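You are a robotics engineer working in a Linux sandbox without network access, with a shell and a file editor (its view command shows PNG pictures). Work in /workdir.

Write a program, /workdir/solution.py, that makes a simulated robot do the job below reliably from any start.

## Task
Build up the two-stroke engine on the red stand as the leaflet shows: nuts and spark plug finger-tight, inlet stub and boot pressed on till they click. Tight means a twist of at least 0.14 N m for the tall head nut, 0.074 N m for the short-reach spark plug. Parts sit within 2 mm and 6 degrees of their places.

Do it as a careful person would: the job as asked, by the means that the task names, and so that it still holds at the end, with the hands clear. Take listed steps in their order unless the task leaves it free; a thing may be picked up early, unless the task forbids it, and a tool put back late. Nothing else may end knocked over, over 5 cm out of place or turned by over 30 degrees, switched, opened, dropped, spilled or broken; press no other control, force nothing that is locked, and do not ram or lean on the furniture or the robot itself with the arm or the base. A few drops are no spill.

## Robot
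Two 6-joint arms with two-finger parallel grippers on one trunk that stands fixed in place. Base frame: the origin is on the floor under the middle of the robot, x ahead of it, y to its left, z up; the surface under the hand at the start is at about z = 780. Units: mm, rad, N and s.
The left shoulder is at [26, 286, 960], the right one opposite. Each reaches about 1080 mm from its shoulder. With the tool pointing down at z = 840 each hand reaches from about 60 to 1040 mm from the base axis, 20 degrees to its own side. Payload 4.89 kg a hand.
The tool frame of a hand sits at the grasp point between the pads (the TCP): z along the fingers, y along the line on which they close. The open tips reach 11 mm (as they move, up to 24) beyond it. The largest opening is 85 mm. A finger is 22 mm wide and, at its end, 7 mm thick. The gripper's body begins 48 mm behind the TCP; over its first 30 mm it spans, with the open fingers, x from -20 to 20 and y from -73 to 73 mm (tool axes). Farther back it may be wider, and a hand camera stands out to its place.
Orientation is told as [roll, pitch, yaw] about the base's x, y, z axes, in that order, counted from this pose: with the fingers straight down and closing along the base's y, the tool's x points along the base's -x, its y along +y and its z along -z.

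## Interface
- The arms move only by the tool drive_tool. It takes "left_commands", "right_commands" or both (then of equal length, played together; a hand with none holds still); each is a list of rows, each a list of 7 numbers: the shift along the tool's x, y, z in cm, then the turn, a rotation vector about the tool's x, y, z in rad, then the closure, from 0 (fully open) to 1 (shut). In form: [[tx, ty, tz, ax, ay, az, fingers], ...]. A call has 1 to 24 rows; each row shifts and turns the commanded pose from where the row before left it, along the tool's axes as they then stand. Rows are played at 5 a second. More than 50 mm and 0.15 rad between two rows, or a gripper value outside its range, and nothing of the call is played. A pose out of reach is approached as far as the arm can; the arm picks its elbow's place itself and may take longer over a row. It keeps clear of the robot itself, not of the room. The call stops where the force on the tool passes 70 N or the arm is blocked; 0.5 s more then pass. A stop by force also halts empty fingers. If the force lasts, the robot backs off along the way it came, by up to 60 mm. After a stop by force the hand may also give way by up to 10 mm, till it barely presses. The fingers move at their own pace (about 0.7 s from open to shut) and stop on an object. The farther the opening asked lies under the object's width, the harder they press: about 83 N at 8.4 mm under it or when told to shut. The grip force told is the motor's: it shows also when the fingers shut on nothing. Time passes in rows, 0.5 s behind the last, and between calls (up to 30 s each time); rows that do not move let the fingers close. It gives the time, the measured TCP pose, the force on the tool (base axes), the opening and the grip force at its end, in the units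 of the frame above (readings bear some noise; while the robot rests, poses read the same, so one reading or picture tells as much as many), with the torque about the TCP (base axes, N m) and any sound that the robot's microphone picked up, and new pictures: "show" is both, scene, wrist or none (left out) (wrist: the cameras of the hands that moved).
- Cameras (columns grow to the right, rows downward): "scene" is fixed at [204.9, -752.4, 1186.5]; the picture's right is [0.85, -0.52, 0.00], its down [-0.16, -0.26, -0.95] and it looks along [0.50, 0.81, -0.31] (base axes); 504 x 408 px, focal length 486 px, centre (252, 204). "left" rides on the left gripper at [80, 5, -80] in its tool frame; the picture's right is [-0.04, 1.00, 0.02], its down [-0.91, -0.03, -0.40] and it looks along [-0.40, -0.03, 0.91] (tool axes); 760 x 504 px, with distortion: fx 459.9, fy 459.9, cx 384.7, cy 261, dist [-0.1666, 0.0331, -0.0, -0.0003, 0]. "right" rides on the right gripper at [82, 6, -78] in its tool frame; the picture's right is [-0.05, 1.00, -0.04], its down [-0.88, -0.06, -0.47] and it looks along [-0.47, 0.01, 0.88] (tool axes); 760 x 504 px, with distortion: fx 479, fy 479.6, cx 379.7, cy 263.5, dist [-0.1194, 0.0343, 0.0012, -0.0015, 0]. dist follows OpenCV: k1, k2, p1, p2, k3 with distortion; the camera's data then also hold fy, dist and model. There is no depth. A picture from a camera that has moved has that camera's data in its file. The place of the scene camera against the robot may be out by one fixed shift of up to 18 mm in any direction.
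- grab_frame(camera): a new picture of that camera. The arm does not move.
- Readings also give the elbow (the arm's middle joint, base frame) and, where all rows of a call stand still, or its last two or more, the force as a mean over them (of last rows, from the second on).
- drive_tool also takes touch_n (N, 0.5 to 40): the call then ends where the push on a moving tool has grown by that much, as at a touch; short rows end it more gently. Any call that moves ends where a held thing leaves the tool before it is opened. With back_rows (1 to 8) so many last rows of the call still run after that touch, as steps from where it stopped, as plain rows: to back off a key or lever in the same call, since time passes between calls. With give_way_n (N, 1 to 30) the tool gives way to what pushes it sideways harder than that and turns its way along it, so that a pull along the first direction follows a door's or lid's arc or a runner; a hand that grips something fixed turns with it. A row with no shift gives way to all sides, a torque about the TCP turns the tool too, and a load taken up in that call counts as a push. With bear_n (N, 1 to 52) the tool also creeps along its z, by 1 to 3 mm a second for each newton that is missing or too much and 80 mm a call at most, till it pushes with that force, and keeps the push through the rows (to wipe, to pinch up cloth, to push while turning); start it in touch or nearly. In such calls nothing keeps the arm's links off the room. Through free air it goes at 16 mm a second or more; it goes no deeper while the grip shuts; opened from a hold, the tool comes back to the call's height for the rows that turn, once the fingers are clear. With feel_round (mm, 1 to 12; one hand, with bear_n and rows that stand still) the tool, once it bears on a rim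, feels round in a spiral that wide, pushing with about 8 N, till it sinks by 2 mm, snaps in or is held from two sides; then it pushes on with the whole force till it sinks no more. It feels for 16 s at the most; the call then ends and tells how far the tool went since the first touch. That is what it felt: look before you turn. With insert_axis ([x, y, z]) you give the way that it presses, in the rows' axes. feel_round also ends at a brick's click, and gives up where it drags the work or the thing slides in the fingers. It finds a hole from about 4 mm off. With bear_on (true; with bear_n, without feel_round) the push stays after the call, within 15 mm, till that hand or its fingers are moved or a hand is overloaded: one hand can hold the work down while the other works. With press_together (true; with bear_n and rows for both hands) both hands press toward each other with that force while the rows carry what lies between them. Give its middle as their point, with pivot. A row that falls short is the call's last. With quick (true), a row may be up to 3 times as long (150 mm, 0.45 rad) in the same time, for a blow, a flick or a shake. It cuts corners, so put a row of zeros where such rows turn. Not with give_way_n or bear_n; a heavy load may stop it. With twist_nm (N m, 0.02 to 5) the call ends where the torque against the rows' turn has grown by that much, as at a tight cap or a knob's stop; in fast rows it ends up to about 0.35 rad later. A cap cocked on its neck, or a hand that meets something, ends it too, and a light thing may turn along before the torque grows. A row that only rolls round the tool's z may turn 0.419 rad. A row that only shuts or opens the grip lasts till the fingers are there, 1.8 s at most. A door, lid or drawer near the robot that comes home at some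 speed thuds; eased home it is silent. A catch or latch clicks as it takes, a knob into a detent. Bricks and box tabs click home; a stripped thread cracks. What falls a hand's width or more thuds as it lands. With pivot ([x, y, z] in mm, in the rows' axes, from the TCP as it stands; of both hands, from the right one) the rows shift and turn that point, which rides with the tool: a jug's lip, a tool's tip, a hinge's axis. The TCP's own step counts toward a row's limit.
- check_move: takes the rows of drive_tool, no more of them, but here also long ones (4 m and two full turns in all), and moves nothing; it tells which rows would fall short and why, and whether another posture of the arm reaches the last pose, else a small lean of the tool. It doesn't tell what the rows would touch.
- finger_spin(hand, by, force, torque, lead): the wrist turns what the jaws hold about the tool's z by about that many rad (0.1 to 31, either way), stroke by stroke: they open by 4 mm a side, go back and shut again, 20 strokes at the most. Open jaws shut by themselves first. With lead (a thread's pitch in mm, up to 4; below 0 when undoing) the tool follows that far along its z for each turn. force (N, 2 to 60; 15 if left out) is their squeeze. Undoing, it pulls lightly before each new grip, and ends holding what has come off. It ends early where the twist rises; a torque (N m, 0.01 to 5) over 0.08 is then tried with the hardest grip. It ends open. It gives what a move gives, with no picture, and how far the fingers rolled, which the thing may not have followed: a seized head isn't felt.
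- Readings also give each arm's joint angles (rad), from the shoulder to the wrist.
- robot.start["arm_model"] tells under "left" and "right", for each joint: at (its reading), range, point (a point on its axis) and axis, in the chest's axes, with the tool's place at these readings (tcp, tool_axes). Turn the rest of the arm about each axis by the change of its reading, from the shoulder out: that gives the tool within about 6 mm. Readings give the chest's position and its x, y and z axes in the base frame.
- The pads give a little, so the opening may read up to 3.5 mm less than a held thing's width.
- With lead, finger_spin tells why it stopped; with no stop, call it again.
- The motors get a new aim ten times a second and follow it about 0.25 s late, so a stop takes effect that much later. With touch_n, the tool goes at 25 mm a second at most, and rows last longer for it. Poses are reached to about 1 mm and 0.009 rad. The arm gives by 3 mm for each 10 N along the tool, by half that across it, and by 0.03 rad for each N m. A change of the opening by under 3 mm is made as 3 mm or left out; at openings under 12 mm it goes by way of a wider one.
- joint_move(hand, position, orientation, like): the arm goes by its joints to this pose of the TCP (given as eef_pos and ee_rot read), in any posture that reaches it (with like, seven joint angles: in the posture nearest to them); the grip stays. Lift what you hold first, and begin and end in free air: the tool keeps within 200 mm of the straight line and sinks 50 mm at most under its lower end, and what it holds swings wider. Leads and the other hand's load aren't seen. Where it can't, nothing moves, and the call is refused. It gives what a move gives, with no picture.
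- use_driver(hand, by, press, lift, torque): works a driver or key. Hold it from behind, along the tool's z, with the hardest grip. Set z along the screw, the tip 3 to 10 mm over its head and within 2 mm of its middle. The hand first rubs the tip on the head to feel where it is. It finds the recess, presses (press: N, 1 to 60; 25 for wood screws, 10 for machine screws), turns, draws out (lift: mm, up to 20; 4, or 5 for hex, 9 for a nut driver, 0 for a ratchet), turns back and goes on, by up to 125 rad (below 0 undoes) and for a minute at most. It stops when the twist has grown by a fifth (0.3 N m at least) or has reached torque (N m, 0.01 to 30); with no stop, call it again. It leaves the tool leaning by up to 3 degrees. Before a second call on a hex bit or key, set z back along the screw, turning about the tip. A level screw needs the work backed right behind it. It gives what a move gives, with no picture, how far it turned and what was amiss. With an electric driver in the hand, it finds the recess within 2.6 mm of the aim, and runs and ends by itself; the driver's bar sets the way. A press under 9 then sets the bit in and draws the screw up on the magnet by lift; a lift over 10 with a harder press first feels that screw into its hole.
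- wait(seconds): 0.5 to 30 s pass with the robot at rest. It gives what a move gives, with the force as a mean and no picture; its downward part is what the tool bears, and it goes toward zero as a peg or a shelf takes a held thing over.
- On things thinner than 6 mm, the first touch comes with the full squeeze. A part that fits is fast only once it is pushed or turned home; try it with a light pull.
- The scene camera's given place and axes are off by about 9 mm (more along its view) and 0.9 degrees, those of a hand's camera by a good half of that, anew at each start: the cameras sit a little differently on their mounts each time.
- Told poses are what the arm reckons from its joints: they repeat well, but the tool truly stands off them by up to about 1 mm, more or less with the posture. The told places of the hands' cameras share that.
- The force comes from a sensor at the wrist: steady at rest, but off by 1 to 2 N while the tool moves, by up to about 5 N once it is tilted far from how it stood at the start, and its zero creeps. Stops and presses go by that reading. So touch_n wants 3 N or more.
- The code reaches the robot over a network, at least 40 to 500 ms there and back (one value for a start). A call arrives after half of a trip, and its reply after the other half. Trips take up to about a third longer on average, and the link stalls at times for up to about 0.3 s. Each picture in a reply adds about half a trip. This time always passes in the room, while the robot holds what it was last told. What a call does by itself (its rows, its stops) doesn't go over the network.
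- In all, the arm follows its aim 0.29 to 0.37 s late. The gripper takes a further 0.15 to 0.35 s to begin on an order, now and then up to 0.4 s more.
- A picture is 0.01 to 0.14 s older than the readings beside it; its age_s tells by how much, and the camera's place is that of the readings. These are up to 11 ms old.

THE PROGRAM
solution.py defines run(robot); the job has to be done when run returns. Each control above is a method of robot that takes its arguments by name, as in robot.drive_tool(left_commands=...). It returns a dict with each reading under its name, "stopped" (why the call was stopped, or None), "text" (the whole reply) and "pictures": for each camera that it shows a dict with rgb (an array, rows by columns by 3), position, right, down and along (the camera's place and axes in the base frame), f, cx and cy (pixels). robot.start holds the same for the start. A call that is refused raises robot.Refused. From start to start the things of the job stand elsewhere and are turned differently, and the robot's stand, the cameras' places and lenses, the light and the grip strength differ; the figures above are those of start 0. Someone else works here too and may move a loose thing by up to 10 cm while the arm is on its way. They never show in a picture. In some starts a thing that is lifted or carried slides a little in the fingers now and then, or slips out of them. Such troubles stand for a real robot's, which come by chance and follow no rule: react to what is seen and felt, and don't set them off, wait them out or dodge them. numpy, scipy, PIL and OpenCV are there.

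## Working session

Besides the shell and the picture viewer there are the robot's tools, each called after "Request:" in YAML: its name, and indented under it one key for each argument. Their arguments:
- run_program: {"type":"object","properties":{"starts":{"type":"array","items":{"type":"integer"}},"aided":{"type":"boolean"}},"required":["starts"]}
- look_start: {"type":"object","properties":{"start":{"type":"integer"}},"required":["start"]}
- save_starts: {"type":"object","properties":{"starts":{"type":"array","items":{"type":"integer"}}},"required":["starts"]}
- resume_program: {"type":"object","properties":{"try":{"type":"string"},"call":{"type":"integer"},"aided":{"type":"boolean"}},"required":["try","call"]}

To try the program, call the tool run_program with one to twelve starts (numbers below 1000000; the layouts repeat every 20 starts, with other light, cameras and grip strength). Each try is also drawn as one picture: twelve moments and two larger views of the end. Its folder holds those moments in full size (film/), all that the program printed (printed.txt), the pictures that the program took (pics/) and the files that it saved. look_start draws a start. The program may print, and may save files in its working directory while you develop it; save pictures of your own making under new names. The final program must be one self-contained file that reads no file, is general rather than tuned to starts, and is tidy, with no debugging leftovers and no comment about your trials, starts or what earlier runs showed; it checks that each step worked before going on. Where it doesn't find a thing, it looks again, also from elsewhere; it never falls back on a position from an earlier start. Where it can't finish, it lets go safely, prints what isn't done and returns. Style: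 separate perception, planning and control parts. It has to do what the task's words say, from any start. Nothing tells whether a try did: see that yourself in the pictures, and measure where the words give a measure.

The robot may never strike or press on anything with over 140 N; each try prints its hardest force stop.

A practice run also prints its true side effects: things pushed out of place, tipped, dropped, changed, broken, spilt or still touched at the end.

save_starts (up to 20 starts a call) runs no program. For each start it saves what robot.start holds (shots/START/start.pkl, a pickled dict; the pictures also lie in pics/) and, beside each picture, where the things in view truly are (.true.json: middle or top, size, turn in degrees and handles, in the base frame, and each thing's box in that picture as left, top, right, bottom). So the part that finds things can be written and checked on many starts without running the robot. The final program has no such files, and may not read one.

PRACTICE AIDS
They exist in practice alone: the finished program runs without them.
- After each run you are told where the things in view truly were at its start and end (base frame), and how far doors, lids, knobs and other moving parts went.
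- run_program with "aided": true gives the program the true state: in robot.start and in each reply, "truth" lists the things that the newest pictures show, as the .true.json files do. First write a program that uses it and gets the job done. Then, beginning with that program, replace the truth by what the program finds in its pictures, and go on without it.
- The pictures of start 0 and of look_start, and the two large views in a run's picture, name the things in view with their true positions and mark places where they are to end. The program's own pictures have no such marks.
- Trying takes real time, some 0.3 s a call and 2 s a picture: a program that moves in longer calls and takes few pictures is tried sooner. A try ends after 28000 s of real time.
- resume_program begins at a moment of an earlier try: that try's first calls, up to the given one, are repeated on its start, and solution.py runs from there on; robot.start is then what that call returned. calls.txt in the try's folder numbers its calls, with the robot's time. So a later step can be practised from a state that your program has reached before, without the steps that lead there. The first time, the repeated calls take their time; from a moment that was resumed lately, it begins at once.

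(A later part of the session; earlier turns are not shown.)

```bash
cd /workdir && cat src/f_steps.py
```

```text
# =====================================================================================
# Planning: the leaflet's steps, and how to take each part to its seat
# =====================================================================================

@dataclass(eq=False)
class Step:
    """One part to be put on. Heights are those of the part's foot over its seat."""
    kind: Kind
    seat: tuple                 # in the engine's frame
    meets: float                # height at which it meets the stud, spigot or hole that guides it
    rests: float = 0.0          # height at which it stays till it is pressed or turned home
    may_fall: float = 0.0       # how far it may slide down by itself, where the fingers can't follow
    slack: float = 3.0          # height at which it may seem to stand when it has been pressed down again
    pushed: float = 0.0         # force with which it is pushed onto its seat before the fingers let go
    on: Kind = CRANKCASE        # the part that centres it
    pitch: float = 0.0          # of its thread
    torque: float = 0.0         # N m; well over the least that counts as tight
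    clicks: bool = False
    snug: bool = False          # whether it has to be taken again by its top and pushed the last of the way


STEPS = [
    Step(REED, (INLET[0], 0, 55), 25, may_fall=16, pushed=8),
    Step(STUB, (INLET[0], 0, 84), 11, rests=1.3, on=REED, clicks=True),
    *[Step(DOWEL, (x, y, 87), 103, may_fall=90, snug=True) for x, y in STUDS[:2]],
    Step(BASE_GASKET, (0, 0, 92), 98, may_fall=40, slack=10),
    Step(BARREL, (0, 0, 80.2), 96.8, pushed=15),
    Step(HEAD_GASKET, (0, 0, 159.2), 30.8, may_fall=12),
    Step(HEAD, (0, 0, 160.4), 29.6),
    *[Step(WASHER, (x, y, 178.4), 11.6, may_fall=9.0) for x, y in STUDS],
    *[Step(NUT, (x, y, 180), 10, rests=5.4, pitch=1.0, torque=0.26) for x, y in STUDS],
    Step(PLUG, (0, 0, 161.3), 10.3, rests=7.4, on=HEAD, pitch=1.25, torque=0.16),
    Step(BOOT, (0, 0, 197.4), 24.9, rests=1.5, on=PLUG, clicks=True),
]


@dataclass(frozen=True)
class Grip:
    """A way to hold a part, told by a spot on its axis (or in its wall) that comes between the pads."""
    width: float
    angle: float                # between the fingers and the axis; the camera is on the low side if above 0
    height: float               # of the spot over the part's foot
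    past: float                 # how far the tips go past the spot
    aside: float                # how far the spot lies toward the camera
    cost: float
    sides: int = 24             # from how many sides round the axis it can be taken
    wall: float = 0.0           # the spot's distance from the axis
    endwise: bool = False       # whether the pads press on the part's two ends
    phase: float = 0.0          # where round the axis the first of its sides is
    scraping: bool = False      # whether the tips' corners scrape a flat thing off the ground; that is a weak hold


def grips(width, angles, heights, pasts, asides=(0,), cost=0.0, wall=0.0, **rest):
    """Every mix of these choices, with the camera on either side. Later choices cost more."""
    found = []
    for choice in product(*map(enumerate, (angles, heights, pasts, asides))):
        ranks, (angle, height, past, aside) = zip(*choice)
        for sign in (1, -1):
            extra = 0.5 * sum(ranks) + 0.3 * (sign * angle < 0)
            found.append(Grip(width, sign * angle, height, past, sign * aside, cost + extra, wall=sign * wall, **rest))


ACROSS = np.pi / 2
SCRAPES = [Grip(15, angle, 3.7, 3.3, -8, cost, scraping=True) for angle, cost in ((-1.2, 10.0), (-1.0, 14.0))]
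GASKET_GRIPS = (grips(76, [0], [0], [3.2], sides=4) + grips(76, [0.25, 0.45], [0], [4], cost=1.5, sides=4)
                + grips(76, [0.7, 0.95], [0], [3], [0, -6], 4.0, sides=4)
                + grips(76, [0], [0], [3.2, 2], [0, 10, 20], 4.0, sides=4) + [replace(grip, width=76, sides=4) for grip in SCRAPES])
GRIPS = {
    REED: grips(21.7, [0], [33], [2.5]) + grips(21.7, [0.6, 1.0], [35], [3.5], [7], 1.0)
    + grips(46, [0, 0.6, 0.9, 1.25, 1.75, 2.3, 2.7], [27], [4], [0, 7], 1.5, sides=2)
    + grips(40, [0, 0.6, 0.9, 1.25, 1.75, 2.3, 2.7], [27], [4], [0, 7], 1.5, sides=2, phase=ACROSS),
    STUB: grips(30.6, [0], [17, 24], [5], [0, 6]) + grips(30.6, [0.5, 0.85, 1.1], [22], [4], cost=1.0)
    + grips(30.6, [ACROSS, 2.3], [16], [4], cost=2.0) + grips(32, [ACROSS], [16], [0], cost=2.0, endwise=True),
    DOWEL: grips(9.9, [0.5], [10.5, 11.5], [2.5], [4, 7]) + grips(9.9, [0], [9, 12], [3], [0, 7], 1.0)
    + grips(9.9, [1.25, ACROSS, 1.0, 0.7], [9], [1.5], cost=1.0) + grips(14, [ACROSS], [7], [1], [0, 7], 2.0, endwise=True),
    BASE_GASKET: GASKET_GRIPS,
    BARREL: grips(24.4, [0], [59], [4], sides=4, wall=29.8) + grips(24.4, [0.3, 0.45], [66], [4], cost=1.5, sides=4, wall=29.8),
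    HEAD_GASKET: GASKET_GRIPS,
    HEAD: grips(22.9, [0], [17], [4], sides=2, wall=30.8) + grips(22.9, [0.3, 0.45], [19], [4], cost=1.5, sides=2, wall=30.8),
    WASHER: grips(15, [0], [0], [2], [0, 4, 7]) + grips(15, [0.5, 0.9], [0.8], [2], cost=3.0) + SCRAPES,
    NUT: grips(14, [0, 0.5], [14], [5, 2], [0, 7]) + grips(14, [1.25, 1.07], [10, 13], [1.5])
    + grips(14, [1.25, 1.07], [15.5], [1.5], cost=7.0)
    + grips(14, [ACROSS], [10], [1.5], [0, 8, -8, 13, -13], 1.0) + grips(14, [2.07, 2.3], [7], [1], cost=1.5)
    + grips(14, [0.7, 2.45], [10], [1], cost=3.5) + grips(20, [ACROSS], [10], [1, -2.5], [0, 7], 1.5, endwise=True),
    PLUG: grips(12.4, [0], [46], [6]) + grips(12.4, [1.07, 0.85, 1.25], [42, 47], [4, 1.5])
    + grips(12.4, [ACROSS], [40], [2], [0, 8], 1.5) + grips(23, [ACROSS], [22], [3], [0, 7, -7], 2.0)
    + grips(61, [ACROSS], [30.5], [3], [0, 7], 3.0, endwise=True),
    BOOT: grips(19, [0], [38], [6]) + grips(19, [1.07, 0.85, 1.25], [33, 37], [4, 1.5])
    + grips(20.6, [ACROSS, 2.07, 2.3], [20, 10, 32], [3], cost=1.5) + grips(44, [ACROSS], [22], [2], [0, 7], 8.0, endwise=True),
}
RIGHTING_GRIPS = {              # across the whole casting, where the jaws open that far
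    BARREL: grips(84, [2.3, 2.55], [23], [5], sides=2, phase=ACROSS) + grips(84, [0.8, 1.0], [66], [5], sides=4),
    HEAD: grips(84, [2.45], [6], [4], sides=4),
}
SQUEEZE = {STUB: 4.5, BOOT: 5, HEAD_GASKET: 3, BARREL: 4.5, HEAD: 4.5, REED: 7, DOWEL: 8, WASHER: 7, NUT: 8, PLUG: 8}
PRESSES = {                     # where the fingertips go on a part's top to press it down
    REED: grips(12, [0], [40], [0]),
    STUB: grips(20, [0], [32], [0]),
    DOWEL: grips(9.9, [0.5, 0.7], [13], [2.5], [4, 0]),
    BASE_GASKET: grips(52, [0, 0.3], [1.2], [0], sides=4),
    BARREL: grips(44, [0, 0.3], [79], [0], sides=4),
    HEAD_GASKET: grips(46, [0, 0.3], [1.2], [0], sides=4),
    HEAD: grips(46, [0, 0.3], [23.6], [0], sides=4),
    WASHER: grips(7.5, [0], [1.6], [0]),
    BOOT: grips(0, [0], [44], [0]),
}
FLAT_TIPS, LEANING_TIPS = grips(0, [0], [0], [0], sides=12), grips(0, [0.3, 0.55], [5.5], [0], sides=12)
CRAMP = {7: 0.0, 4: 0.3, 2.5: 0.8, 1.5: 2.0, 0.5: 5.0, 0: 9.0, -1.5: 20.0}   # cost of having so many mm to spare


@dataclass
class Grasp:
    grip: Grip
    held: Pose                  # the part in the tool's frame
    cost: float
    opening: float = OPEN

    @property
    def width(self):
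        return self.grip.width * self.held.scale

    def tool_at(self, part):
        tool = part @ self.held.inverse()
        return Pose(tool.p, tool.R)


@dataclass
class Placing:
    part: Pose
    fall: float                 # how far over that pose the fingers have to let go
    cost: float


@dataclass
class Transfer:
    cost: float = np.inf
    thing: Thing = None
    grasp: Grasp = None
    placing: Placing = None
    to_seat: bool = True


def cheapest(options, default=None):
    return min(options, key=lambda option: option.cost, default=default)


def by_cost(options):
    return sorted(options, key=lambda option: option.cost)


def grasps(thing, choices):
    """The ways to put these grips on the thing from above with the fingers closing about level, the best first."""
    pose, found = thing.pose, []
    for grip in choices:
        first = heading(pose.R[2]) if grip.sides > 4 else grip.phase
        for k in range(grip.sides):
            R = tool_axes(first + 2 * np.pi * k / grip.sides, grip.angle) @ turn_z(ACROSS * grip.endwise)
            _, closing, down = (pose.R @ R)[2]
            if abs(closing) < 0.36 and down < (-0.3 if grip.scraping else -0.6):
                spot = (UP * grip.height + grip.wall * R[:, 1]) * pose.scale
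                tool = Pose(spot - R @ [grip.aside, 0, tip_reach(grip.width * pose.scale) - grip.past], R)
                cost = grip.cost + 12 * abs(closing) + 3 * (1 + down) * grip.endwise
                found.append(Grasp(grip, replace(tool.inverse(), scale=pose.scale), cost))
    return by_cost(found)


def makeshifts(thing):
    """Holds between any two opposite points of the thing. They are just good enough to get it out of a corner."""
    for yaw, lean in product(np.arange(24) * np.pi / 12, (0, -0.45, 0.45, -0.8, 0.8, -1.1)):
        R = tool_axes(heading(thing.pose.axis) + yaw, lean)
        skin = thing.skin @ R
        one, other = (skin[np.abs(skin[:, 1] - end) < 0.5].mean(0) for end in (skin[:, 1].min(), skin[:, 1].max()))
        skew, width, stagger = np.abs(other - one)
        slant, play, past = np.hypot(skew, stagger) / width, 8 - skew / 2, 2.5 + stagger / 2
        if slant < 0.35 and play > 0 and width < OPEN - 4:
            for side in (0, 1, -1):
                tool = Pose(R @ ((one + other) / 2 - [side * play, 0, tip_reach(width) - past]), R)
                grip = Grip(width / thing.pose.scale, 0, 0, past, side * play, 5 + 12 * slant + abs(lean) + abs(side))
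                yield Grasp(grip, tool.inverse() @ thing.pose, grip.cost)


def with_room(grasp, thing, linkage, relief, gaps=(8, 4)):
    """The grasp with the opening that fits where the thing lies, and what that costs; None if there is no room."""
    tool, found = grasp.tool_at(thing.pose), []
    if grasp.width < OPEN - 1.5 and linkage.reaches(tool) and linkage.reaches(tool.shifted(UP * 40)):
        shut = arm_points(linkage, tool, grasp.width)
        for gap, extra in zip(gaps, (0.0, 0.8)):
            opening = min(grasp.width + gap, OPEN)
            points = arm_points(linkage, tool, opening)
            for margin, cramp in CRAMP.items():
                if relief.rise(points, margin) < 0.6 and relief.rise(shut, min(margin, 0)) < 0.6:
                    found.append(replace(grasp, opening=opening, cost=grasp.cost + extra + cramp + linkage.strain(tool)))
                    break
    return cheapest(found)


def placings(grasp, poses, may_fall, linkage, relief):
    """Those of the poses to which the part can be taken when it is held so."""
    for pose in poses:
        tool = grasp.tool_at(pose)
        above = tool.shifted(UP * (relief.heights(pose.p[None], 40)[0] + 15 - pose.p[2]))
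        if linkage.reaches(tool) and linkage.reaches(above):
            points = arm_points(linkage, tool, min(grasp.width + 7, OPEN))
            least = max(0.0, relief.rise(arm_points(linkage, tool, grasp.width)))
            blind = relief.rise(above(np.linspace(CAMERA, grasp.held(UP * 5), 40)), 4) > 0
            strain = linkage.strain(above) + 10 * max(0.0, tool.axis[2] + 0.4) + 1.5 * blind
            for margin in (7, 4, 2.5, 1.5):
                fall = max(least, relief.rise(points, margin))
                if fall <= may_fall + 0.6:
                    yield Placing(pose, fall, CRAMP[margin] + 0.12 * fall + strain)


def rests_for(thing, grasp):
    """The poses, each over the origin, in which the thing may be set down when it is held so."""
    kind = thing.kind
    if kind is REED:            # it lies in several ways, and stands upright only in its nest
        lying = np.radians(list(zip(kind.tilts, kind.sides))[1:-1])
        turns = [turn_y(tilt) @ turn_z(half - side) for tilt, side in lying for half in (0, np.pi)]
    else:
        aim = thing.pose.tilt - ACROSS if kind is BARREL else min(thing.pose.tilt, ACROSS)
        tilt = min(np.radians(kind.tilts), key=lambda tilt: abs(tilt - aim))
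        if kind is HEAD:        # it is stood on an edge, from which it tips onto its foot
            tilt = 1.13
        turns = [turn_y(tilt) @ turn_z(-heading(grasp.held.R[2] if grasp.grip.angle else -thing.pose.R[2]))]
    return [resting(kind, R, thing.pose.scale) for R in turns if R[2] @ grasp.held.R[2] < -0.2]


def following(tool, before, after):
    """The tool's pose for a thing that turns out to lie otherwise."""
    R = rolled_like(before.kind, after.pose, before.pose).R @ before.pose.R.T
    return Pose(after.middle + R @ (tool.p - before.middle), R @ tool.R)


def turned_about(pose, middle, count):
    """The pose, turned in so many even steps about the upright through a point."""
    turns = [turn_z(2 * np.pi * k / count) for k in range(count)]
    return [Pose(middle - R @ middle, R) @ pose for R in turns]


def foothold(bench, linkage, tips, cost, busy=np.zeros((1, 3))):
    """A pose that sets the shut fingertips on the bare spot of the tray that costs least, clear of the `busy` places."""
    tray, busy = bench.boards[TRAY].pose, KDTree(busy)
    relief = bench.relief(tray.p, 1.0)
    spots = tray(grid(UP * BOARD_Z, 96, 6))
    spots = spots[(relief.heights(spots, 13) < spots[:, 2] + 0.5) & np.isfinite(cost(spots))]
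    for spot in spots[np.argsort(cost(spots))]:
        patch = Thing(TRAY, Pose(spot))
        for grasp in grasps(patch, tips):
            tool = grasp.tool_at(patch.pose)
            points = arm_points(linkage, tool, 0)
            if linkage.reaches(tool) and relief.rise(points, 2.5) < 0.6:
                if all(np.isinf(busy.query(points + UP * z, distance_upper_bound=30)[0]).all() for z in (0, 60, 120)):
                    return tool


def bracing(bench, linkage, point, way, busy):
    """A pose in which shut fingers hold the tray down against a push at a point."""
    def cost(spots):
        return np.where(norm(spots - point) > 130, norm(np.cross(spots - point, way)) + 0.3 * norm(spots - point), np.inf)

    return foothold(bench, linkage, LEANING_TIPS, cost, busy)


class Planner:
    """Chooses, for one step and one arm, which thing to take, how, and where to."""

    def __init__(self, bench, step, linkage, failed=()):
        self.bench, self.step, self.linkage, self.failed = bench, step, linkage, failed
        seat = bench.seat(step).shifted(UP * step.rests * bench.engine.scale)
        self.seats = turned_about(seat, seat.p, step.kind.folds or 24)
        self.relief = bench.relief(seat.p, 0.5)
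        self._placings = {}

    def ranked(self, thing, options):
        """These ways to take the thing, the best first; those like one that has failed in this step count as worse."""
        def penalty(grasp):
            return sum((grip == grasp.grip) + (grasp.tool_at(thing.pose).R[:, 1] @ tool.R[:, 1]) ** 8 for grip, tool in self.failed)

        return by_cost(replace(grasp, cost=grasp.cost + penalty(grasp)) for grasp in options)

    def roomy(self, thing, options, relief):
        return by_cost(filter(None, (with_room(grasp, thing, self.linkage, relief) for grasp in self.ranked(thing, options))))

    def pressing(self, gaps=(0,)):
        """How to put the fingertips on the seated part; None if there is no room for that."""
        part = Thing(self.step.kind, self.bench.seat(self.step).shifted(UP * 2))
        options = (with_room(grasp, part, self.linkage, self.relief, gaps) for grasp in grasps(part, PRESSES[part.kind]))
        return cheapest(filter(None, options))

    def placing(self, grasp):
        return cheapest(placings(grasp, self.seats, self.step.may_fall * self.bench.engine.scale, self.linkage, self.relief))

    def direct(self, thing, relief):
        """The best way to take the thing straight to its seat."""
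        best = Transfer()
        for grasp in self.ranked(thing, grasps(thing, GRIPS[thing.kind])):
            key = (grasp.grip, tuple(grasp.held.R[0].round(2)) if thing.kind.folds else None)
            if grasp.cost >= best.cost:
                break
            if key not in self._placings:
                self._placings[key] = not grasp.grip.scraping and self.placing(grasp)
            placing = self._placings[key]
            grasp = placing and grasp.cost + placing.cost < best.cost and with_room(grasp, thing, self.linkage, relief)
            if grasp and grasp.cost + placing.cost < best.cost:
                best = Transfer(grasp.cost + placing.cost, thing, grasp)
        return replace(best, placing=self.placing(best.grasp)) if best.grasp else best

    def carries(self, thing, options, spots, relief):
        """The ways to take the thing with one of these grasps to one of these spots, the best first."""
        found = []
        for grasp, (spot, crowding) in product(options, spots):
            for rest in [pose for rest in rests_for(thing, grasp) for pose in turned_about(rest.shifted(spot), spot, 8)]:
                way = relief.rise(rest(thing.kind.shape.skin)) < 8 and cheapest(placings(grasp, [rest], 1.5, self.linkage, relief))
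                if way:
                    found.append(Transfer(2.0 + grasp.cost + crowding + way.cost, thing, grasp, way, False))
        return by_cost(found)

    def moves(self, thing):
        """The ways to take the thing to a free spot, the best first, and the relief round those spots."""
        kind, relief = thing.kind, self.bench.relief(thing.middle, 0.5, thing)
        options = self.roomy(thing, grasps(thing, GRIPS[kind]), relief)[:3]
        if kind not in PERCHES and cheapest(options, Transfer()).cost > 6:
            options += self.roomy(thing, makeshifts(thing), relief)[:3]
        spots = self.bench.free_perches(thing) if kind in PERCHES else self.bench.free_spots(thing, 3)
        relief = self.bench.relief(spots[0][0], 0.5, thing) if spots else None
        return self.carries(thing, options, spots, relief), relief

    def righting(self, thing):
        """The best way to set a toppled casting down again about where it lies, a stage nearer to upright."""
        relief = self.bench.relief(thing.middle, 0.5, *self.bench.of_kind(thing.kind))
        place = at_height(thing.middle, thing.skin[:, 2].min() + 5)
        options = self.roomy(thing, grasps(thing, RIGHTING_GRIPS[thing.kind]), relief)[:6]
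        spots = [(spot, norm(spot - place) / 50) for spot in grid(place, 30, 30) if place[2] < relief.table_z + 25]
        for move in self.carries(thing, options, spots, relief)[:60]:
            if move.placing.part.tilt < 1.3 or self.righting(Thing(thing.kind, move.placing.part)).thing:
                return move
        return Transfer()

    def detour(self, thing, twice=True):
        """The best way to move the thing to a free spot, from which it is easier to take to its seat."""
        def costed(moves, then):
            return [replace(move, cost=move.cost + then(Thing(thing.kind, move.placing.part)).cost) for move in moves]

        moves, relief = self.moves(thing)
        righted, head_down = ([move for move in moves if (move.placing.part.tilt > 1.7) == down] for down in (False, True))
        best = cheapest([Transfer(), *costed(righted[:16], lambda moved: self.direct(moved, relief))])
        if twice and best.cost > 12:
            best = cheapest([best, *costed(head_down[:8], lambda moved: self.detour(moved, False))])
        return best

    def choose(self):
        things = self.bench.of_kind(self.step.kind)
        best = cheapest([self.direct(thing, self.bench.relief(thing.middle, 0.5, thing)) for thing in things], Transfer())
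        for thing in things:
            if thing.kind in CASTINGS:
                best = best if best.thing else self.righting(thing)
            elif best.cost > 5:
                best = cheapest([best, self.detour(thing)])
        for thing, other in product(things, self.bench.loose):
            if best.cost > 7 and 0 < norm(other.middle - thing.middle) < 70 and len(other.kind.tilts) > 1:
                best = cheapest([best, self.clearing(thing, other)])
        return best

    def clearing(self, thing, other):
        """Moves another thing out of the way of the one that is wanted."""
        freed = self.direct(thing, self.bench.relief(thing.middle, 0.5, thing, other))
        if freed.cost > 4.5:
            return Transfer()
        move = cheapest(self.moves(other)[0], Transfer())
        return replace(move, cost=move.cost + freed.cost)
```

```bash
cd /workdir && cat dev/dbg.py dev/x2.py && cat src/f_room.py
```

```text
# ---- development helpers
import pickle, time
np.set_printoptions(precision=2,suppress=True,linewidth=200)
LOG=[]; STATE={}
def T3(p): return (p.p,p.R,p.scale)
def ps(p): return '%s y%.1f t%.1f'%(p.p,np.degrees(p.yaw),np.degrees(p.tilt))
def wrapf(owner,name,after,before=None):
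    g=globals(); f=g[name] if owner is None else getattr(owner,name)
    def w(*a,**k):
        b=before(*a,**k) if before else None
        r=f(*a,**k); after(r,b,*a,**k); return r
    if owner is None: g[name]=w
    else: setattr(owner,name,w)
def mark(views,tag,kind,pose,score=0):
    for v in views: v.log['fits'].append((tag,kind,T3(pose),score))
def _pic(v,b,a):
    v.log=dict(side=a.side,tool=(a.pose.p,a.pose.R),width=a.width,fits=[],tag='',t=a.reply['time_s'],step=STATE.get('step',-1),truth=STATE.get('truth')); LOG.append(v.log)
wrapf(Arm,'picture',_pic)
def _drive(r,b,a,rows,**k):
    if k or r:
        h=re.search(r'heard:.*',a.reply['text'])
        print('      %.0f %s d%s F%s Tz%.2f w%.1f/%.0f %s %s'%(a.reply['time_s'],','.join('%s%g'%(n[:2],x) for n,x in k.items() if n!='insert_axis'),(a.pose.p-b).round(1),a.reading('force'),a.reading('wrist_torque')[2],a.width,a.squeeze,'STOP' if r and ('changed by' in r or 'grew by' in r) else (r or '').split('): ')[-1][:70],h.group(0) if h else ''))
    elif 'heard:' in a.reply['text']: print('      %.0f'%a.reply['time_s'],re.search(r'heard:.*',a.reply['text']).group(0))
wrapf(Arm,'drive',_drive,lambda a,*x,**k:a.pose.p)
wrapf(Arm,'tighten',lambda r,b,a,*x:print('    tighten',r,a.reply.get('fingers rolled'),a.reply['stopped'] if not r else ''))
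wrapf(Arm,'grip_lightly',lambda r,b,a,w,*x:print('    light w %.1f asked %.1f reads %.1f f %.1f'%(w,a.asked_width,a.width,a.squeeze)))
wrapf(Arm,'grip',lambda r,b,a,w:STATE.setdefault('gl',[]).append('%.1f:%.1f'%(w,a.squeeze)) if w>66 and a.squeeze>.5 else 0)
wrapf(Arm,'grip_lightly',lambda *a:print('    levels',*STATE.pop('gl',[])))
wrapf(None,'calibrate',lambda r,b,V:print('  cal',len(V),len(r[0]),'%.2f'%r[1],V[0].mount.error.p,turn_vector(V[0].mount.error.R)*1000))
wrapf(None,'measure_engine',lambda r,b,g,V,x:print('  engine %.2f'%r.score,ps(r.pose),'s %.4f'%r.pose.scale))
def _search(r,b,s,w,c,re_,V,*x,**k):
    print('  search'+' close'*len(x),'#%d'%(len(LOG)-1),' '.join('%s%.0f'%(t.kind.name[:2],t.sureness*100)+(len(w)==1)*('(%.0f,%.0f,%.0f)'%tuple(t.middle)) for t in r))
    for t in r: mark(V,'search',t.kind.name,t.pose,t.score)
wrapf(Bench,'search',_search)
def _again(r,b,t,v,c): print('    again #%d %.2f'%(len(LOG)-1,r.score),r.middle-t.middle,'%.0f deg'%np.degrees(norm(turn_vector(r.pose.R@t.pose.R.T)))); mark([v],'again',t.kind.name,r.pose,r.score)
wrapf(None,'look_again',_again)
def _fing(r,b,k,h,tool,u,v,*x):
    a=STATE['f'].arm; print('    hand #%d %.2f'%(len(LOG)-1,r.score),r.middle-h(k.middle),np.degrees(turn_vector(r.pose.R@h.R.T)).round(1),'w%.1f/%.0f'%(a.width,a.squeeze)); mark([v],'hand',k.name,tool@r.pose,r.score)
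wrapf(None,'in_fingers',_fing)
def _foll(r,b,s,V,about,*x,**k): print('    follow %.2f'%r,s.engine(b.inverse()(about))-about,'%.2f'%np.degrees(s.engine.yaw-b.yaw)); mark(V,'follow','engine',s.engine)
wrapf(Bench,'follow_engine',_foll,lambda s,*a,**k:s.engine)
def _seat(r,b,s,st,V): print('    seat #%d %.2f'%(len(LOG)-1,r.score),ps(s.seat(st).inverse()@r.pose)); mark(V,'seat',st.kind.name,r.pose,r.score)
wrapf(Bench,'on_seat',_seat)
def _choose(t,b,p):
    if t.thing: g=t.grasp.grip; print('    plan %s %s %.1f/%.1f a%.2f h%g p%g s%g%s open %.1f fall %.1f'%('seat' if t.to_seat else 'DETOUR '+t.thing.kind.name,t.thing.middle.round(),t.cost,t.grasp.cost,g.angle,g.height,g.past,g.aside,' E'*g.endwise,t.grasp.opening-t.grasp.width,t.placing.fall))
wrapf(Planner,'choose',_choose)
wrapf(Fitter,'lower',lambda r,b,f,st,home,m,fall,*x:print('    lower aim',b,'left %.1f meets %.1f fall %.1f'%(r,m,fall)),lambda f,st,home,*x:(f.arm.pose.p-home.p)[:2])
wrapf(None,'exhaust_side',lambda r,b,t,V:print('  exhaust',len(V),'%.0f lead %.0f'%(np.degrees(r[0].yaw),r[1]),[x['yaw'] for x in STATE.get('truth') or [] if x['name'][:4]=='finn']))
def dump(f):
    b=f.bench
    return dict(engine=T3(b.engine),fitted=[(STEPS.index(s),T3(p)) for s,p in b.fitted.items()],boards=[(t.kind.name,T3(t.pose)) for t in b.boards.values()],loose=[(t.kind.name,T3(t.pose)) for t in b.loose],side=f.arm.side,mounts={k:T3(a.mount.error) for k,a in f.arms.items()},call=STATE['calls'],model=STATE['model'])
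def save():
    f=STATE['f']; pickle.dump(dict(log=LOG,states=STATE['states'],mounts={k:T3(a.mount.error) for k,a in f.arms.items()}),open('log.pkl','wb'))
def _carry(f,st):
    STATE['step']=k=STEPS.index(st); STATE['states'][k]=dump(f); save()
    print('STEP',k,st.kind.name,'t %.0f call %d real %.0f'%(f.arm.reply['time_s'],STATE['calls'],time.time()-STATE['t0']))
    if k>=globals().get('STOP_AT',99): raise Unfinished('dev stop')
wrapf(None,'carry_out',lambda *a:0,_carry)
def _tb(f):
    import sys,traceback
    e=sys.exc_info()[1]
    if e and not isinstance(e,(Setback,Unfinished)): print('  Error',traceback.format_exc()); STATE['step']='%s Error %r'%(STATE.get('step'),e)
    if isinstance(e,Unfinished): STATE['why']=str(e)
wrapf(Fitter,'free_hand',lambda *a:0,_tb)
wrapf(Fitter,'__init__',lambda r,b,f,robot:STATE.update(f=f))
class Spy:
    def __init__(s,r): s._r=r; s.start=r.start; s.Refused=r.Refused
    def __getattr__(s,n):
        def f(**k):
            STATE['calls']+=1; r=getattr(s._r,n)(**k)
            if n=='grab_frame': STATE['truth']=r.get('truth')
            return r
        return f
_run=run
def run(robot):
    STATE.update(calls=0,states={},t0=time.time())
    R=globals().get('RESUME')
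    if R:
        K={k.name:k for k in list(globals().values()) if isinstance(k,Kind)}; P=lambda t:Pose(np.array(t[0]),np.array(t[1]),t[2])
        robot.start['arm_model']=R['model']; robot.start['pictures']={s:robot.grab_frame(camera=s)['pictures'][s] for s in ('left','right')}; STATE['calls']=R['call']+2
        def survey(f):
            f.bench=b=Bench(P(R['engine'])); b.fitted={STEPS[i]:P(p) for i,p in R['fitted']}; b.boards={K[n]:Thing(K[n],P(p)) for n,p in R['boards']}; b.loose=[Thing(K[n],P(p),.6) for n,p in R['loose']]; f.arm=f.arms[R['side']]
            for k,a in f.arms.items(): a.mount.error=P(R['mounts'][k])
        Scout.survey=survey
        co=carry_out; globals()['carry_out']=lambda f,st:st in f.bench.fitted or co(f,st)
    STATE['model']=robot.start['arm_model']
    try: _run(Spy(robot))
    except Exception as e:
        import traceback; print(traceback.format_exc()); STATE['step']='%s Error %r'%(STATE.get('step'),e)
    finally: save(); print(' '*2700+'\nEND real %.0f step %s %s'%(time.time()-STATE['t0'],STATE.get('step'),STATE.get('why','')))

wrapf(Scout,'touch_tray',lambda r,*a:print('  cal touch %.2f'%r))
wrapf(Fitter,'make_room',lambda *a:0,lambda f,k:print('  make room'))
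wrapf(Fitter,'slide_tray',lambda *a:print('  slid tray'))
STOP_AT=99
# =====================================================================================
# Planning: room for the hand
# =====================================================================================

CAMERA = (81.0, 5.0, -79.0)     # roughly, in the tool's frame


class Relief:
    """The heights of all that stands on the bench, on a square grid round a centre."""

    def __init__(self, table_z, bodies, centre, cell, known=None, cells=1200):
        self.table_z, self.cell, self.origin = table_z, cell, centre[:2] - cell * cells / 2
        heights = np.full((cells, cells), table_z, np.float32)
        for corners in sorted((pose(c) for shape, pose in bodies for c in shape.corners), key=lambda c: c[:, 2].max()):
            self._fill(heights, corners, corners[:, 2].max())
        if known is not None:
            # Away from the ground that has been looked over, tall things may stand.
            away = cv2.distanceTransform(self._fill(np.ones((cells, cells), np.uint8), known, 0), cv2.DIST_L2, 3)
            heights = np.maximum(heights, np.float32(table_z) + np.clip(2 * (away * cell - 90), 0, 300))
        self._grown = {0: heights}

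    def _fill(self, image, points, value):
        outline = np.round((points[:, :2] - self.origin) / self.cell * 16).astype(np.int32)
        return cv2.fillConvexPoly(image, cv2.convexHull(outline), float(value), shift=4)

    def heights(self, points, margin=0):
        """The height under each point, with every outline grown (or shrunk) by the margin."""
        if margin not in self._grown:
            size = 2 * round(abs(margin) / self.cell) + 1
            form = cv2.MORPH_ELLIPSE if size < 60 else cv2.MORPH_RECT
            reshape = cv2.dilate if margin > 0 else cv2.erode
            self._grown[margin] = reshape(self._grown[0], cv2.getStructuringElement(form, (size, size)))
        heights = self._grown[margin]
        columns, rows = np.clip(np.round((points[:, :2] - self.origin) / self.cell), 0, len(heights) - 1).astype(int).T
        return heights[rows, columns]

    def rise(self, points, margin=0):
        """How far the points would have to be raised to be clear."""
        return float(np.max(self.heights(points, margin) - points[:, 2]))


def box_points(low, high, spacing):
    points = np.array(list(product(*(np.linspace(a, b, int((b - a) / spacing) + 2) for a, b in zip(low, high)))))
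    return points[(np.isclose(points, low) | np.isclose(points, high)).any(1)]


@lru_cache(maxsize=None)
def hand_points(width):
    """Points on the gripper and its camera, in the tool's frame."""
    finger = np.vstack([box_points((-half, near, back), (half, far, tip), spacing)
                        for (half, near, far, back, tip), spacing in zip(finger_boxes(width), (2, 2.5, 4, 4))])
    bevel = np.abs(finger[:, 0]) + finger[:, 2] > tip_reach(width) + 9.4
    link = np.linspace((width / 2 + 31, tip_reach(width) - 47), (62 + 7 * width / OPEN, -61 - 27 * width / OPEN), 14)
    finger = np.vstack([finger[~bevel], [(x, y, z) for x in range(-14, 15, 4) for y, z in link]])
    body = [np.c_[disc(78, sides=60), np.full(60, z)] for z in range(-80, -200, -8)]
    return np.vstack([finger, finger * [1, -1, 1], *body, box_points((40, -22, -120), (66, 22, -92), 4),
                      box_points((64, -24, -115), (108, 28, -66), 4)])


def arm_points(linkage, pose, width):
    return np.vstack([pose(hand_points(round(width))), linkage.knuckles(pose)])


def route(linkage, relief, start, goal, width, carried):
    """Poses that lead up, across and down to the goal, well over all that stands in between."""
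    level = 18 + max(pose.p[2] + relief.rise(np.vstack([arm_points(linkage, pose, width), pose(carried)]), 16)
                     for pose in [start, *linkage.between(start, goal, 15.0)])
    return [pose.shifted(UP * max(0.0, level - pose.p[2])) for pose in (start, goal)] + [goal]


def viewpoints(linkage, relief, camera, target, distance, angles, covers):
    """Free tool poses from which the camera sees the target past the covers, one for each yaw and lean that can be had."""
    outward = heading(target - linkage.base)
    for yaw, lean in angles:
        R = tool_axes(outward + yaw, lean)
        for factor in (1.0, 1.12, 1.25, 1.4):
            pose = Pose(target - R @ camera(unit([0, -0.12, 1]) * distance * factor), R)
            if linkage.reaches(pose) and relief.rise(arm_points(linkage, pose, OPEN), 16) < -10:
                if not covered(target[None], pose(camera.p), covers)[0]:
                    yield pose
                break
```

```bash
cd /workdir && ls runs 2>/dev/null | tail -30; ls; cat dev/st.sh dev/odd.sh; grep -n -i "trestle\|RACK\|spigot" src/*.py
```

```text
039_start250
039_start251
039_start254
039_start255
039_start257
039_start258
040_start260
040_start263
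040_start264
040_start267
040_start269
040_start270
040_start271
040_start272
040_start274
040_start276
040_start277
040_start278
041_start280
041_start281
041_start282
041_start283
041_start285
041_start286
041_start287
041_start288
041_start291
041_start293
041_start295
041_start299
__pycache__
dev
mk.sh
mont.py
pics
runs
shots
solution.py
src
start0
tab.py
tab2.py
v
#!/bin/bash
# st.sh RUN step [lines]: the log of one step
awk '/^STEP/{on=($2=='$2')} on' /workdir/runs/$1/printed.txt | sed 's/^ *//; s/  */ /g' | cut -c1-${4:-125} | head -${3:-40}
#!/bin/bash
# the non-routine lines of runs
for d in /workdir/runs/$1; do echo "== $(basename $d)"; awk '/^STEP/{s=$2} /^  [a-zA-Z]/&&!/^  (engine|cal|search|exhaust|File)/||/thud|crack|DETOUR|^Stopped|Error|left the tool|fe[0-9]/{sub(/^ +/,""); print s": "substr($0,1,'${2:-80}')}' $d/printed.txt | uniq -c | head -${3:-30} | sed 's/^ *1 //'; done
src/b_camera.py:92:def feature_tracks(views):
src/b_camera.py:93:    """Points seen in several views, as arrays of (track number, view number, ray in the camera)."""
src/b_camera.py:114:    track = connected_components(graph, directed=False)[1]
src/b_camera.py:116:    counts = np.zeros((track.max() + 1, len(views)), int)
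src/b_camera.py:117:    np.add.at(counts, (track, owner), 1)
src/b_camera.py:118:    keep = ((counts.max(1) == 1) & (counts.sum(1) > 1))[track]
src/b_camera.py:119:    return track[keep], owner[keep], np.vstack(rays)[keep]
src/b_camera.py:122:def triangulate(track, origins, rays):
src/b_camera.py:124:    lhs = np.tile(np.eye(3) * 1e-9, (track.max() + 1, 1, 1))
src/b_camera.py:125:    rhs = np.zeros((track.max() + 1, 3, 1))
src/b_camera.py:126:    np.add.at(lhs, track, across)
src/b_camera.py:127:    np.add.at(rhs, track, across @ origins[:, :, None])
src/b_camera.py:128:    return np.linalg.solve(lhs, rhs)[track, :, 0]
src/b_camera.py:133:    track, owner, rays = feature_tracks(views)
src/b_camera.py:140:        points = triangulate(track[use], origins, world)
src/b_camera.py:144:    every = np.ones(len(track), bool)
src/b_camera.py:148:        use = ~np.isin(track, track[wrong])
src/c_shapes.py:222:def rack_shape():
src/c_shapes.py:258:RACK = Kind("rack", rack_shape(), WOOD, 9, 0.45, 1)
src/c_shapes.py:259:TRESTLE = Kind("trestle", Shape(3.0).solid(slab(26, 84), 0, 24, ""), WOOD, 9, 0.45, 2)    # under each gasket
src/e_world.py:31:        self.boards = {}                        # the tray, the rack, and for each kind of gasket its trestle
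src/e_world.py:154:    def place_rack(self):
src/e_world.py:155:        """The rack lies under the two gaskets."""
src/e_world.py:157:        base, head = (self.of_kind(kind)[0].pose.p - UP * TRESTLE.height * scale for kind in GASKETS)
src/e_world.py:158:        for key, kind, place in ((RACK, RACK, base), (BASE_GASKET, TRESTLE, base), (HEAD_GASKET, TRESTLE, head)):
src/f_steps.py:10:    meets: float                # height at which it meets the stud, spigot or hole that guides it
src/h_looks.py:13:RACK_SIDE = (-30, 260, 0)       # likewise: the large parts lie to the left of the engine, the small ones to its right
src/h_looks.py:131:        centre = bench.engine.p + RACK_SIDE
src/h_looks.py:140:        if RACK not in self.bench.boards and all(map(self.bench.of_kind, GASKETS)):
src/h_looks.py:141:            self.bench.place_rack()
src/h_looks.py:177:        home = tray if kind in SMALL_PARTS else engine + RACK_SIDE
```

```bash
cd /workdir && dev/st.sh 041_start291 4 90 150; echo; dev/st.sh 040_start271 4 70 150; sed -n 215,262p src/c_shapes.py
```

```text
STEP 4 base gasket t 470 call 220 real 799
plan seat [499. 130. 809.] 1.2/0.0 a0.00 h0 p3.2 s0 open 8.0 fall 3.1
again #54 0.51 [-0.18 -0.6 0. ] 0 deg
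485 to4 d[ 0.7 0.1 -7.5] F[-0.7 0.5 0.5] Tz0.00 w81.2/0 
light w 72.8 asked 72.2 reads 73.2 f 3.2
levels 73.4:0.8 72.8:0.8 72.2:3.2
the base gasket slipped out
search #58 ba153(499,130,810) ba26(617,280,803)
search close #61 ba152(499,130,810)
plan seat [499. 130. 810.] 3.2/2.0 a0.00 h0 p3.2 s0 open 8.0 fall 3.1
again #62 0.68 [-0.56 -0.18 0. ] 0 deg
551 to4 d[ 1.3 -0.7 -6.7] F[0.6 0.9 0.7] Tz0.00 w81.2/0 
light w 72.8 asked 72.4 reads 72.8 f 3.2
levels 72.4:3.2
the base gasket slipped out
search #66 ba154(499,130,810)
search close #69 ba153(499,130,811)
plan seat [499. 130. 811.] 5.2/4.0 a0.00 h0 p3.2 s0 open 8.0 fall 3.1
again #70 0.75 [-0.78 -0.35 0. ] 0 deg
615 to4 d[ 0.6 -1.5 -5.8] F[-0.6 0.2 0.6] Tz0.00 w81.2/0 
616 to4 d[ 0.3 0.9 -1.1] F[-0.5 0.4 0.1] Tz0.00 w81.2/0 
light w 72.8 asked 71.8 reads 73.2 f 4.6
levels 72.4:2.7 72.2:3.7 72.0:3.8 71.8:4.2 71.6:19.8 71.8:4.6
the base gasket slipped out
search #74 ba154(499,131,811) ba25(648,294,796)
search close #77 ba147(499,130,811)
plan seat [499. 130. 811.] 5.6/4.5 a0.00 h0 p2 s0 open 8.0 fall 1.9
again #78 0.72 [-0.32 0.15 0. ] 0 deg
692 to4 d[-0.9 0.3 -6.8] F[-0.1 1.2 0.3] Tz0.00 w81.2/0 
light w 72.8 asked 72.0 reads 72.8 f 3.9
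levels 72.6:1.6 72.0:3.9
the base gasket slipped out
search #82 ba146(499,131,811) ba19(690,133,808)
search close #85 ba139(499,131,811)
plan seat [499. 131. 811.] 7.2/6.0 a0.00 h0 p3.2 s0 open 8.0 fall 3.1
again #86 0.68 [-0.97 -0.27 0. ] 0 deg
765 to4 d[-0.3 0. -6.2] F[ 0.1 0.6 -0.4] Tz0.01 w80.8/0 
766 to4 d[ 1.1 -0.5 -0.7] F[ 0.3 0.4 -0.6] Tz0.00 w80.8/0 
light w 72.8 asked 72.2 reads 72.8 f 3.3
levels 72.2:3.3
the base gasket slipped out
search #90 ba131(499,131,812) ba23(636,281,807)
search close #93 ba126(499,131,812)
plan seat [499. 131. 812.] 6.2/5.0 a0.00 h0 p3.2 s0 open 8.0 fall 3.1
again #94 0.60 [-0.21 -0.39 0. ] 0 deg
830 to4 d[ 1.1 -0.3 -8.2] F[0.1 1. 0.1] Tz-0.01 w81.2/0 
879 d[-0.1 0.1 1.8] F[ 0.5 0.4 -0.7] Tz-0.02 w70.8/0 the held thing left the tool; the commanded pose is now the measured o 
the fingers get no light hold
plan seat [499. 130. 812.] 7.2/6.0 a0.00 h0 p3.2 s0 open 8.0 fall 3.1
again #95 0.45 [5.48 1.09 0. ] 1 deg
search close #98 ba155(505,131,811)
the base gasket has moved
plan seat [505. 131. 811.] 8.3/7.1 a0.00 h0 p3.2 s0 open 8.0 fall 3.1
again #99 0.75 [-0.12 -0.07 0. ] 0 deg
910 to4 d[ -0.9 -0.7 -13.1] F[-0.4 0.7 0.1] Tz-0.01 w81.2/0 
light w 72.8 asked 71.0 reads 68.0 f 1.9
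levels 73.4:0.8 73.2:0.6 72.6:1.1 72.4:1.4 71.4:1.5 71.2:0.8 71.0:1.3 70.8:2.2 70.6:2.0 70.4:2.8 70.2:1.8 72.4:1.0 71.8:1.4 71.6:1.2 71.4:1.5 71.2:1.1
the fingers missed the base gasket
search #103 ba157(505,131,811)
search close #106 ba152(505,131,811)
plan seat [505. 131. 811.] 10.3/9.1 a0.00 h0 p3.2 s0 open 8.0 fall 3.1
again #107 0.67 [-0.27 -0.07 0. ] 0 deg
993 to4 d[ 1.1 0.4 -11.7] F[-0.1 0.9 -0.3] Tz0.02 w81.2/0 
light w 72.8 asked 72.4 reads 72.8 f 2.0
levels 72.4:2.0
hand #108 0.74 [0.04 0.29 0.01] [ 0.1 -0.8 -0.1] w72.8/2
hand #109 0.61 [ 0.32 -0.03 0.03] [ 0. 0. -0.1] w72.8/2
follow 0.76 [ 0.14 0.04 -0. ] 0.02
1020 to4.5 d[-1. 0.5 -9.4] F[-0.3 0.5 -0.1] Tz0.00 w72.8/2 
1023 to4.5 d[ 0.7 0.4 -53.6] F[-0.2 0. -0.3] Tz0.01 w72.8/2 
lower aim [ 0.14 -0.47] left 35.2 meets 93.8 fall 34.5
follow 0.55 [ 0.05 -0.44 -0. ] 0.04
seat #111 0.75 [-1.26 -0.03 9.62] y-1.0 t1.0
1050 to5 d[ 0.5 -0.4 -97.4] F[0.3 0.1 1.3] Tz-0.03 w50.0/0 STOP 
1051 be8 d[ 0. -0.1 -0.4] F[-1.3 1.2 8.3] Tz-0.03 w50.4/2 
follow 0.59 [-0.01 -0.11 -0. ] -0.01
seat #113 0.70 [ 0.04 -0.12 1.02] y-0.1 t0.9
base gasket: on

STEP 4 base gasket t 477 call 210 real 953
plan seat [498. 129. 808.] 1.2/0.0 a0.00 h0 p3.2 s0 open 8.0 fall 3.2
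again #54 0.73 [-0.09 0.24 0. ] 0 deg
490 to4 d[ 0.1 -0.2 -6.9] F[-0.5 -0.5 0.3] Tz0.00 w81.2/0 
light w 72.9 asked 72.5 reads 72.8 f 3.2
levels 72.5:3.2
the base gasket slipped out
search #58 ba163(498,130,809) ba42(640,292,801)
search close #61 ba162(498,130,809)
plan seat [498. 130. 809.] 3.2/2.0 a0.00 h0 p3.2 s0 open 8.0 fall 3.2
again #62 0.80 [-0.43 0.02 0. ] 0 deg
555 to4 d[-1.6 -0.4 -7.5] F[ 0. -0.5 0.2] Tz0.00 w81.2/0 
light w 72.9 asked 72.5 reads 72.8 f 3.7
levels 72.5:3.7
the base gasket slipped out
search #66 ba156(498,130,809)
search close #69 ba153(498,130,809)
plan seat [498. 130. 809.] 5.2/4.0 a0.00 h0 p3.2 s0 open 8.0 fall 3.2
again #70 0.78 [-0.43 -0.09 0. ] 0 deg
620 to4 d[-0.5 -0.1 -6.8] F[-0.7 0.1 0.1] Tz0.00 w81.2/0 
light w 72.9 asked 72.5 reads 72.8 f 2.4
levels 72.5:2.4
the base gasket slipped out
search #74 ba151(498,130,809) ba48(638,289,796)
search close #77 ba157(498,130,809)
plan seat [498. 130. 809.] 7.2/6.0 a0.00 h0 p3.2 s0 open 8.0 fall 3.2
again #78 0.77 [-0.38 -0.03 0. ] 0 deg
687 to4 d[-0.9 0.1 -6.3] F[-0.6 -0.6 0.2] Tz0.00 w81.2/0 
light w 72.9 asked 72.5 reads 72.8 f 3.3
levels 72.5:3.3
the base gasket slipped out
search #82 ba139(498,130,809) ba48(627,285,795)
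search close #85 ba140(498,131,810)
plan seat [498. 131. 810.] 5.6/4.5 a0.00 h0 p2 s0 open 8.0 fall 2.0
again #86 0.61 [ 0.19 -0.08 0. ] 0 deg
751 to4 d[ 0.8 -1.7 -6.4] F[-0.4 -0.4 0. ] Tz0.00 w81.2/0 
light w 72.9 asked 72.5 reads 72.8 f 3.1
levels 72.5:3.1
the base gasket slipped out
search #90 ba130(498,130,809) ba43(614,279,796)
search close #93 ba137(498,130,810)
plan seat [498. 130. 810.] 7.6/6.5 a0.00 h0 p2 s0 open 8.0 fall 2.0
again #94 0.58 [ 0.11 -0.2 0. ] 0 deg
818 to4 d[ 0.6 -0.2 -5.6] F[-0.1 -0.4 0. ] Tz0.00 w81.2/0 
819 to4 d[-0.8 -1. -0.4] F[-0.3 -0.4 0.4] Tz-0.01 w81.2/0 
light w 72.9 asked 71.8 reads 72.8 f 5.2
levels 73.3:0.7 72.7:1.4 71.9:5.5 71.9:5.3 71.8:5.2
hand #95 0.81 [-0.46 0.13 -4.39] [-0.1 2.4 0. ] w71.9/1
hand #96 0.76 [ 0.19 -0.33 -0. ] [-0. 0. -0.1] w71.9/2
follow 0.80 [ 0.58 -0.23 -0. ] -0.02
864 to4.5 d[ 0.1 0.2 -7.8] F[-0.5 -0.2 0.8] Tz0.01 w71.9/1 
867 to4.5 d[ 0. -0.1 -50.8] F[-0.2 -0.4 0.7] Tz0.00 w71.9/2 
lower aim [-0.15 -0.03] left 39.5 meets 94.0 fall 38.5
follow 0.77 [ 0.03 0.03 -0. ] -0.05
seat #98 0.75 [-0.2 -0.29 0.54] y-0.5 t0.5
base gasket: on
        shape.solid(disc(diameter, x, y), BOARD_Z, top, "top")
    for side in (-1, 1):
        shape.solid(slab(NEST_WALL, 39.5, 0, side * 16.5, 0), 0, 26.5, "top", NEST)
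        shape.solid(slab(26.5, NEST_WALL, 0, 0, side * 19), 0, NEST_DEPTH, "top", NEST)
    return shape


def rack_shape():
    """The board for the large parts. The origin is under the base gasket, and x points away from the head gasket."""
    return Shape(3.0, 120).solid(slab(260, 283, 0, -70, 76.5), 0, BOARD_Z, "top")


@dataclass(eq=False)
class Kind:
    """What the things of one sort look like, and how they may be found."""
    name: str
    shape: Shape
    tint: tuple                 # redness and yellowness
    step: float                 # how finely it has to be searched for
    sure: float                 # score from which it counts as found
    folds: int = 0              # into how many like sectors it parts round its axis; 0 if it is round
    tilts: tuple = (0,)         # degrees from upright at which it can rest
    sides: tuple = (0, 0)       # for each of these, degrees round its axis to the side that is then down
    perches: tuple = (0,)       # heights over the ground at which it rests
    twists: tuple = ()          # degrees round its axis that leave it looking nearly the same
    waist: float = 0.0          # height about which it looks nearly the same end for end; 0 if there is none

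    @cached_property
    def height(self):
        return self.shape.skin[:, 2].max()

    @cached_property
    def radius(self):
        return norm(self.shape.skin[:, :2]).max()

    @property
    def middle(self):
        return UP * self.height / 2


GREY, BRASS, WOOD = (0.02, 0.06), (0.2, 0.62), (0.2, 0.42)
CRANKCASE = Kind("crankcase", crankcase_shape(), GREY, 9, 0.5, 1)
TRAY = Kind("tray", tray_shape(), WOOD, 9, 0.45, 2, twists=(180,))
RACK = Kind("rack", rack_shape(), WOOD, 9, 0.45, 1)
TRESTLE = Kind("trestle", Shape(3.0).solid(slab(26, 84), 0, 24, ""), WOOD, 9, 0.45, 2)    # under each gasket
REED = Kind("reed block", reed_shape(), GREY, 5, 0.5, 2, (0, 54, 72, 130, 138, 180), (0, 0, 90, 0, 90, 0),
            twists=(90,), waist=27)
STUB = Kind("inlet stub", stub_shape(), (0.07, 0.13), 4, 0.5, 0, (0, 90), waist=16)
```

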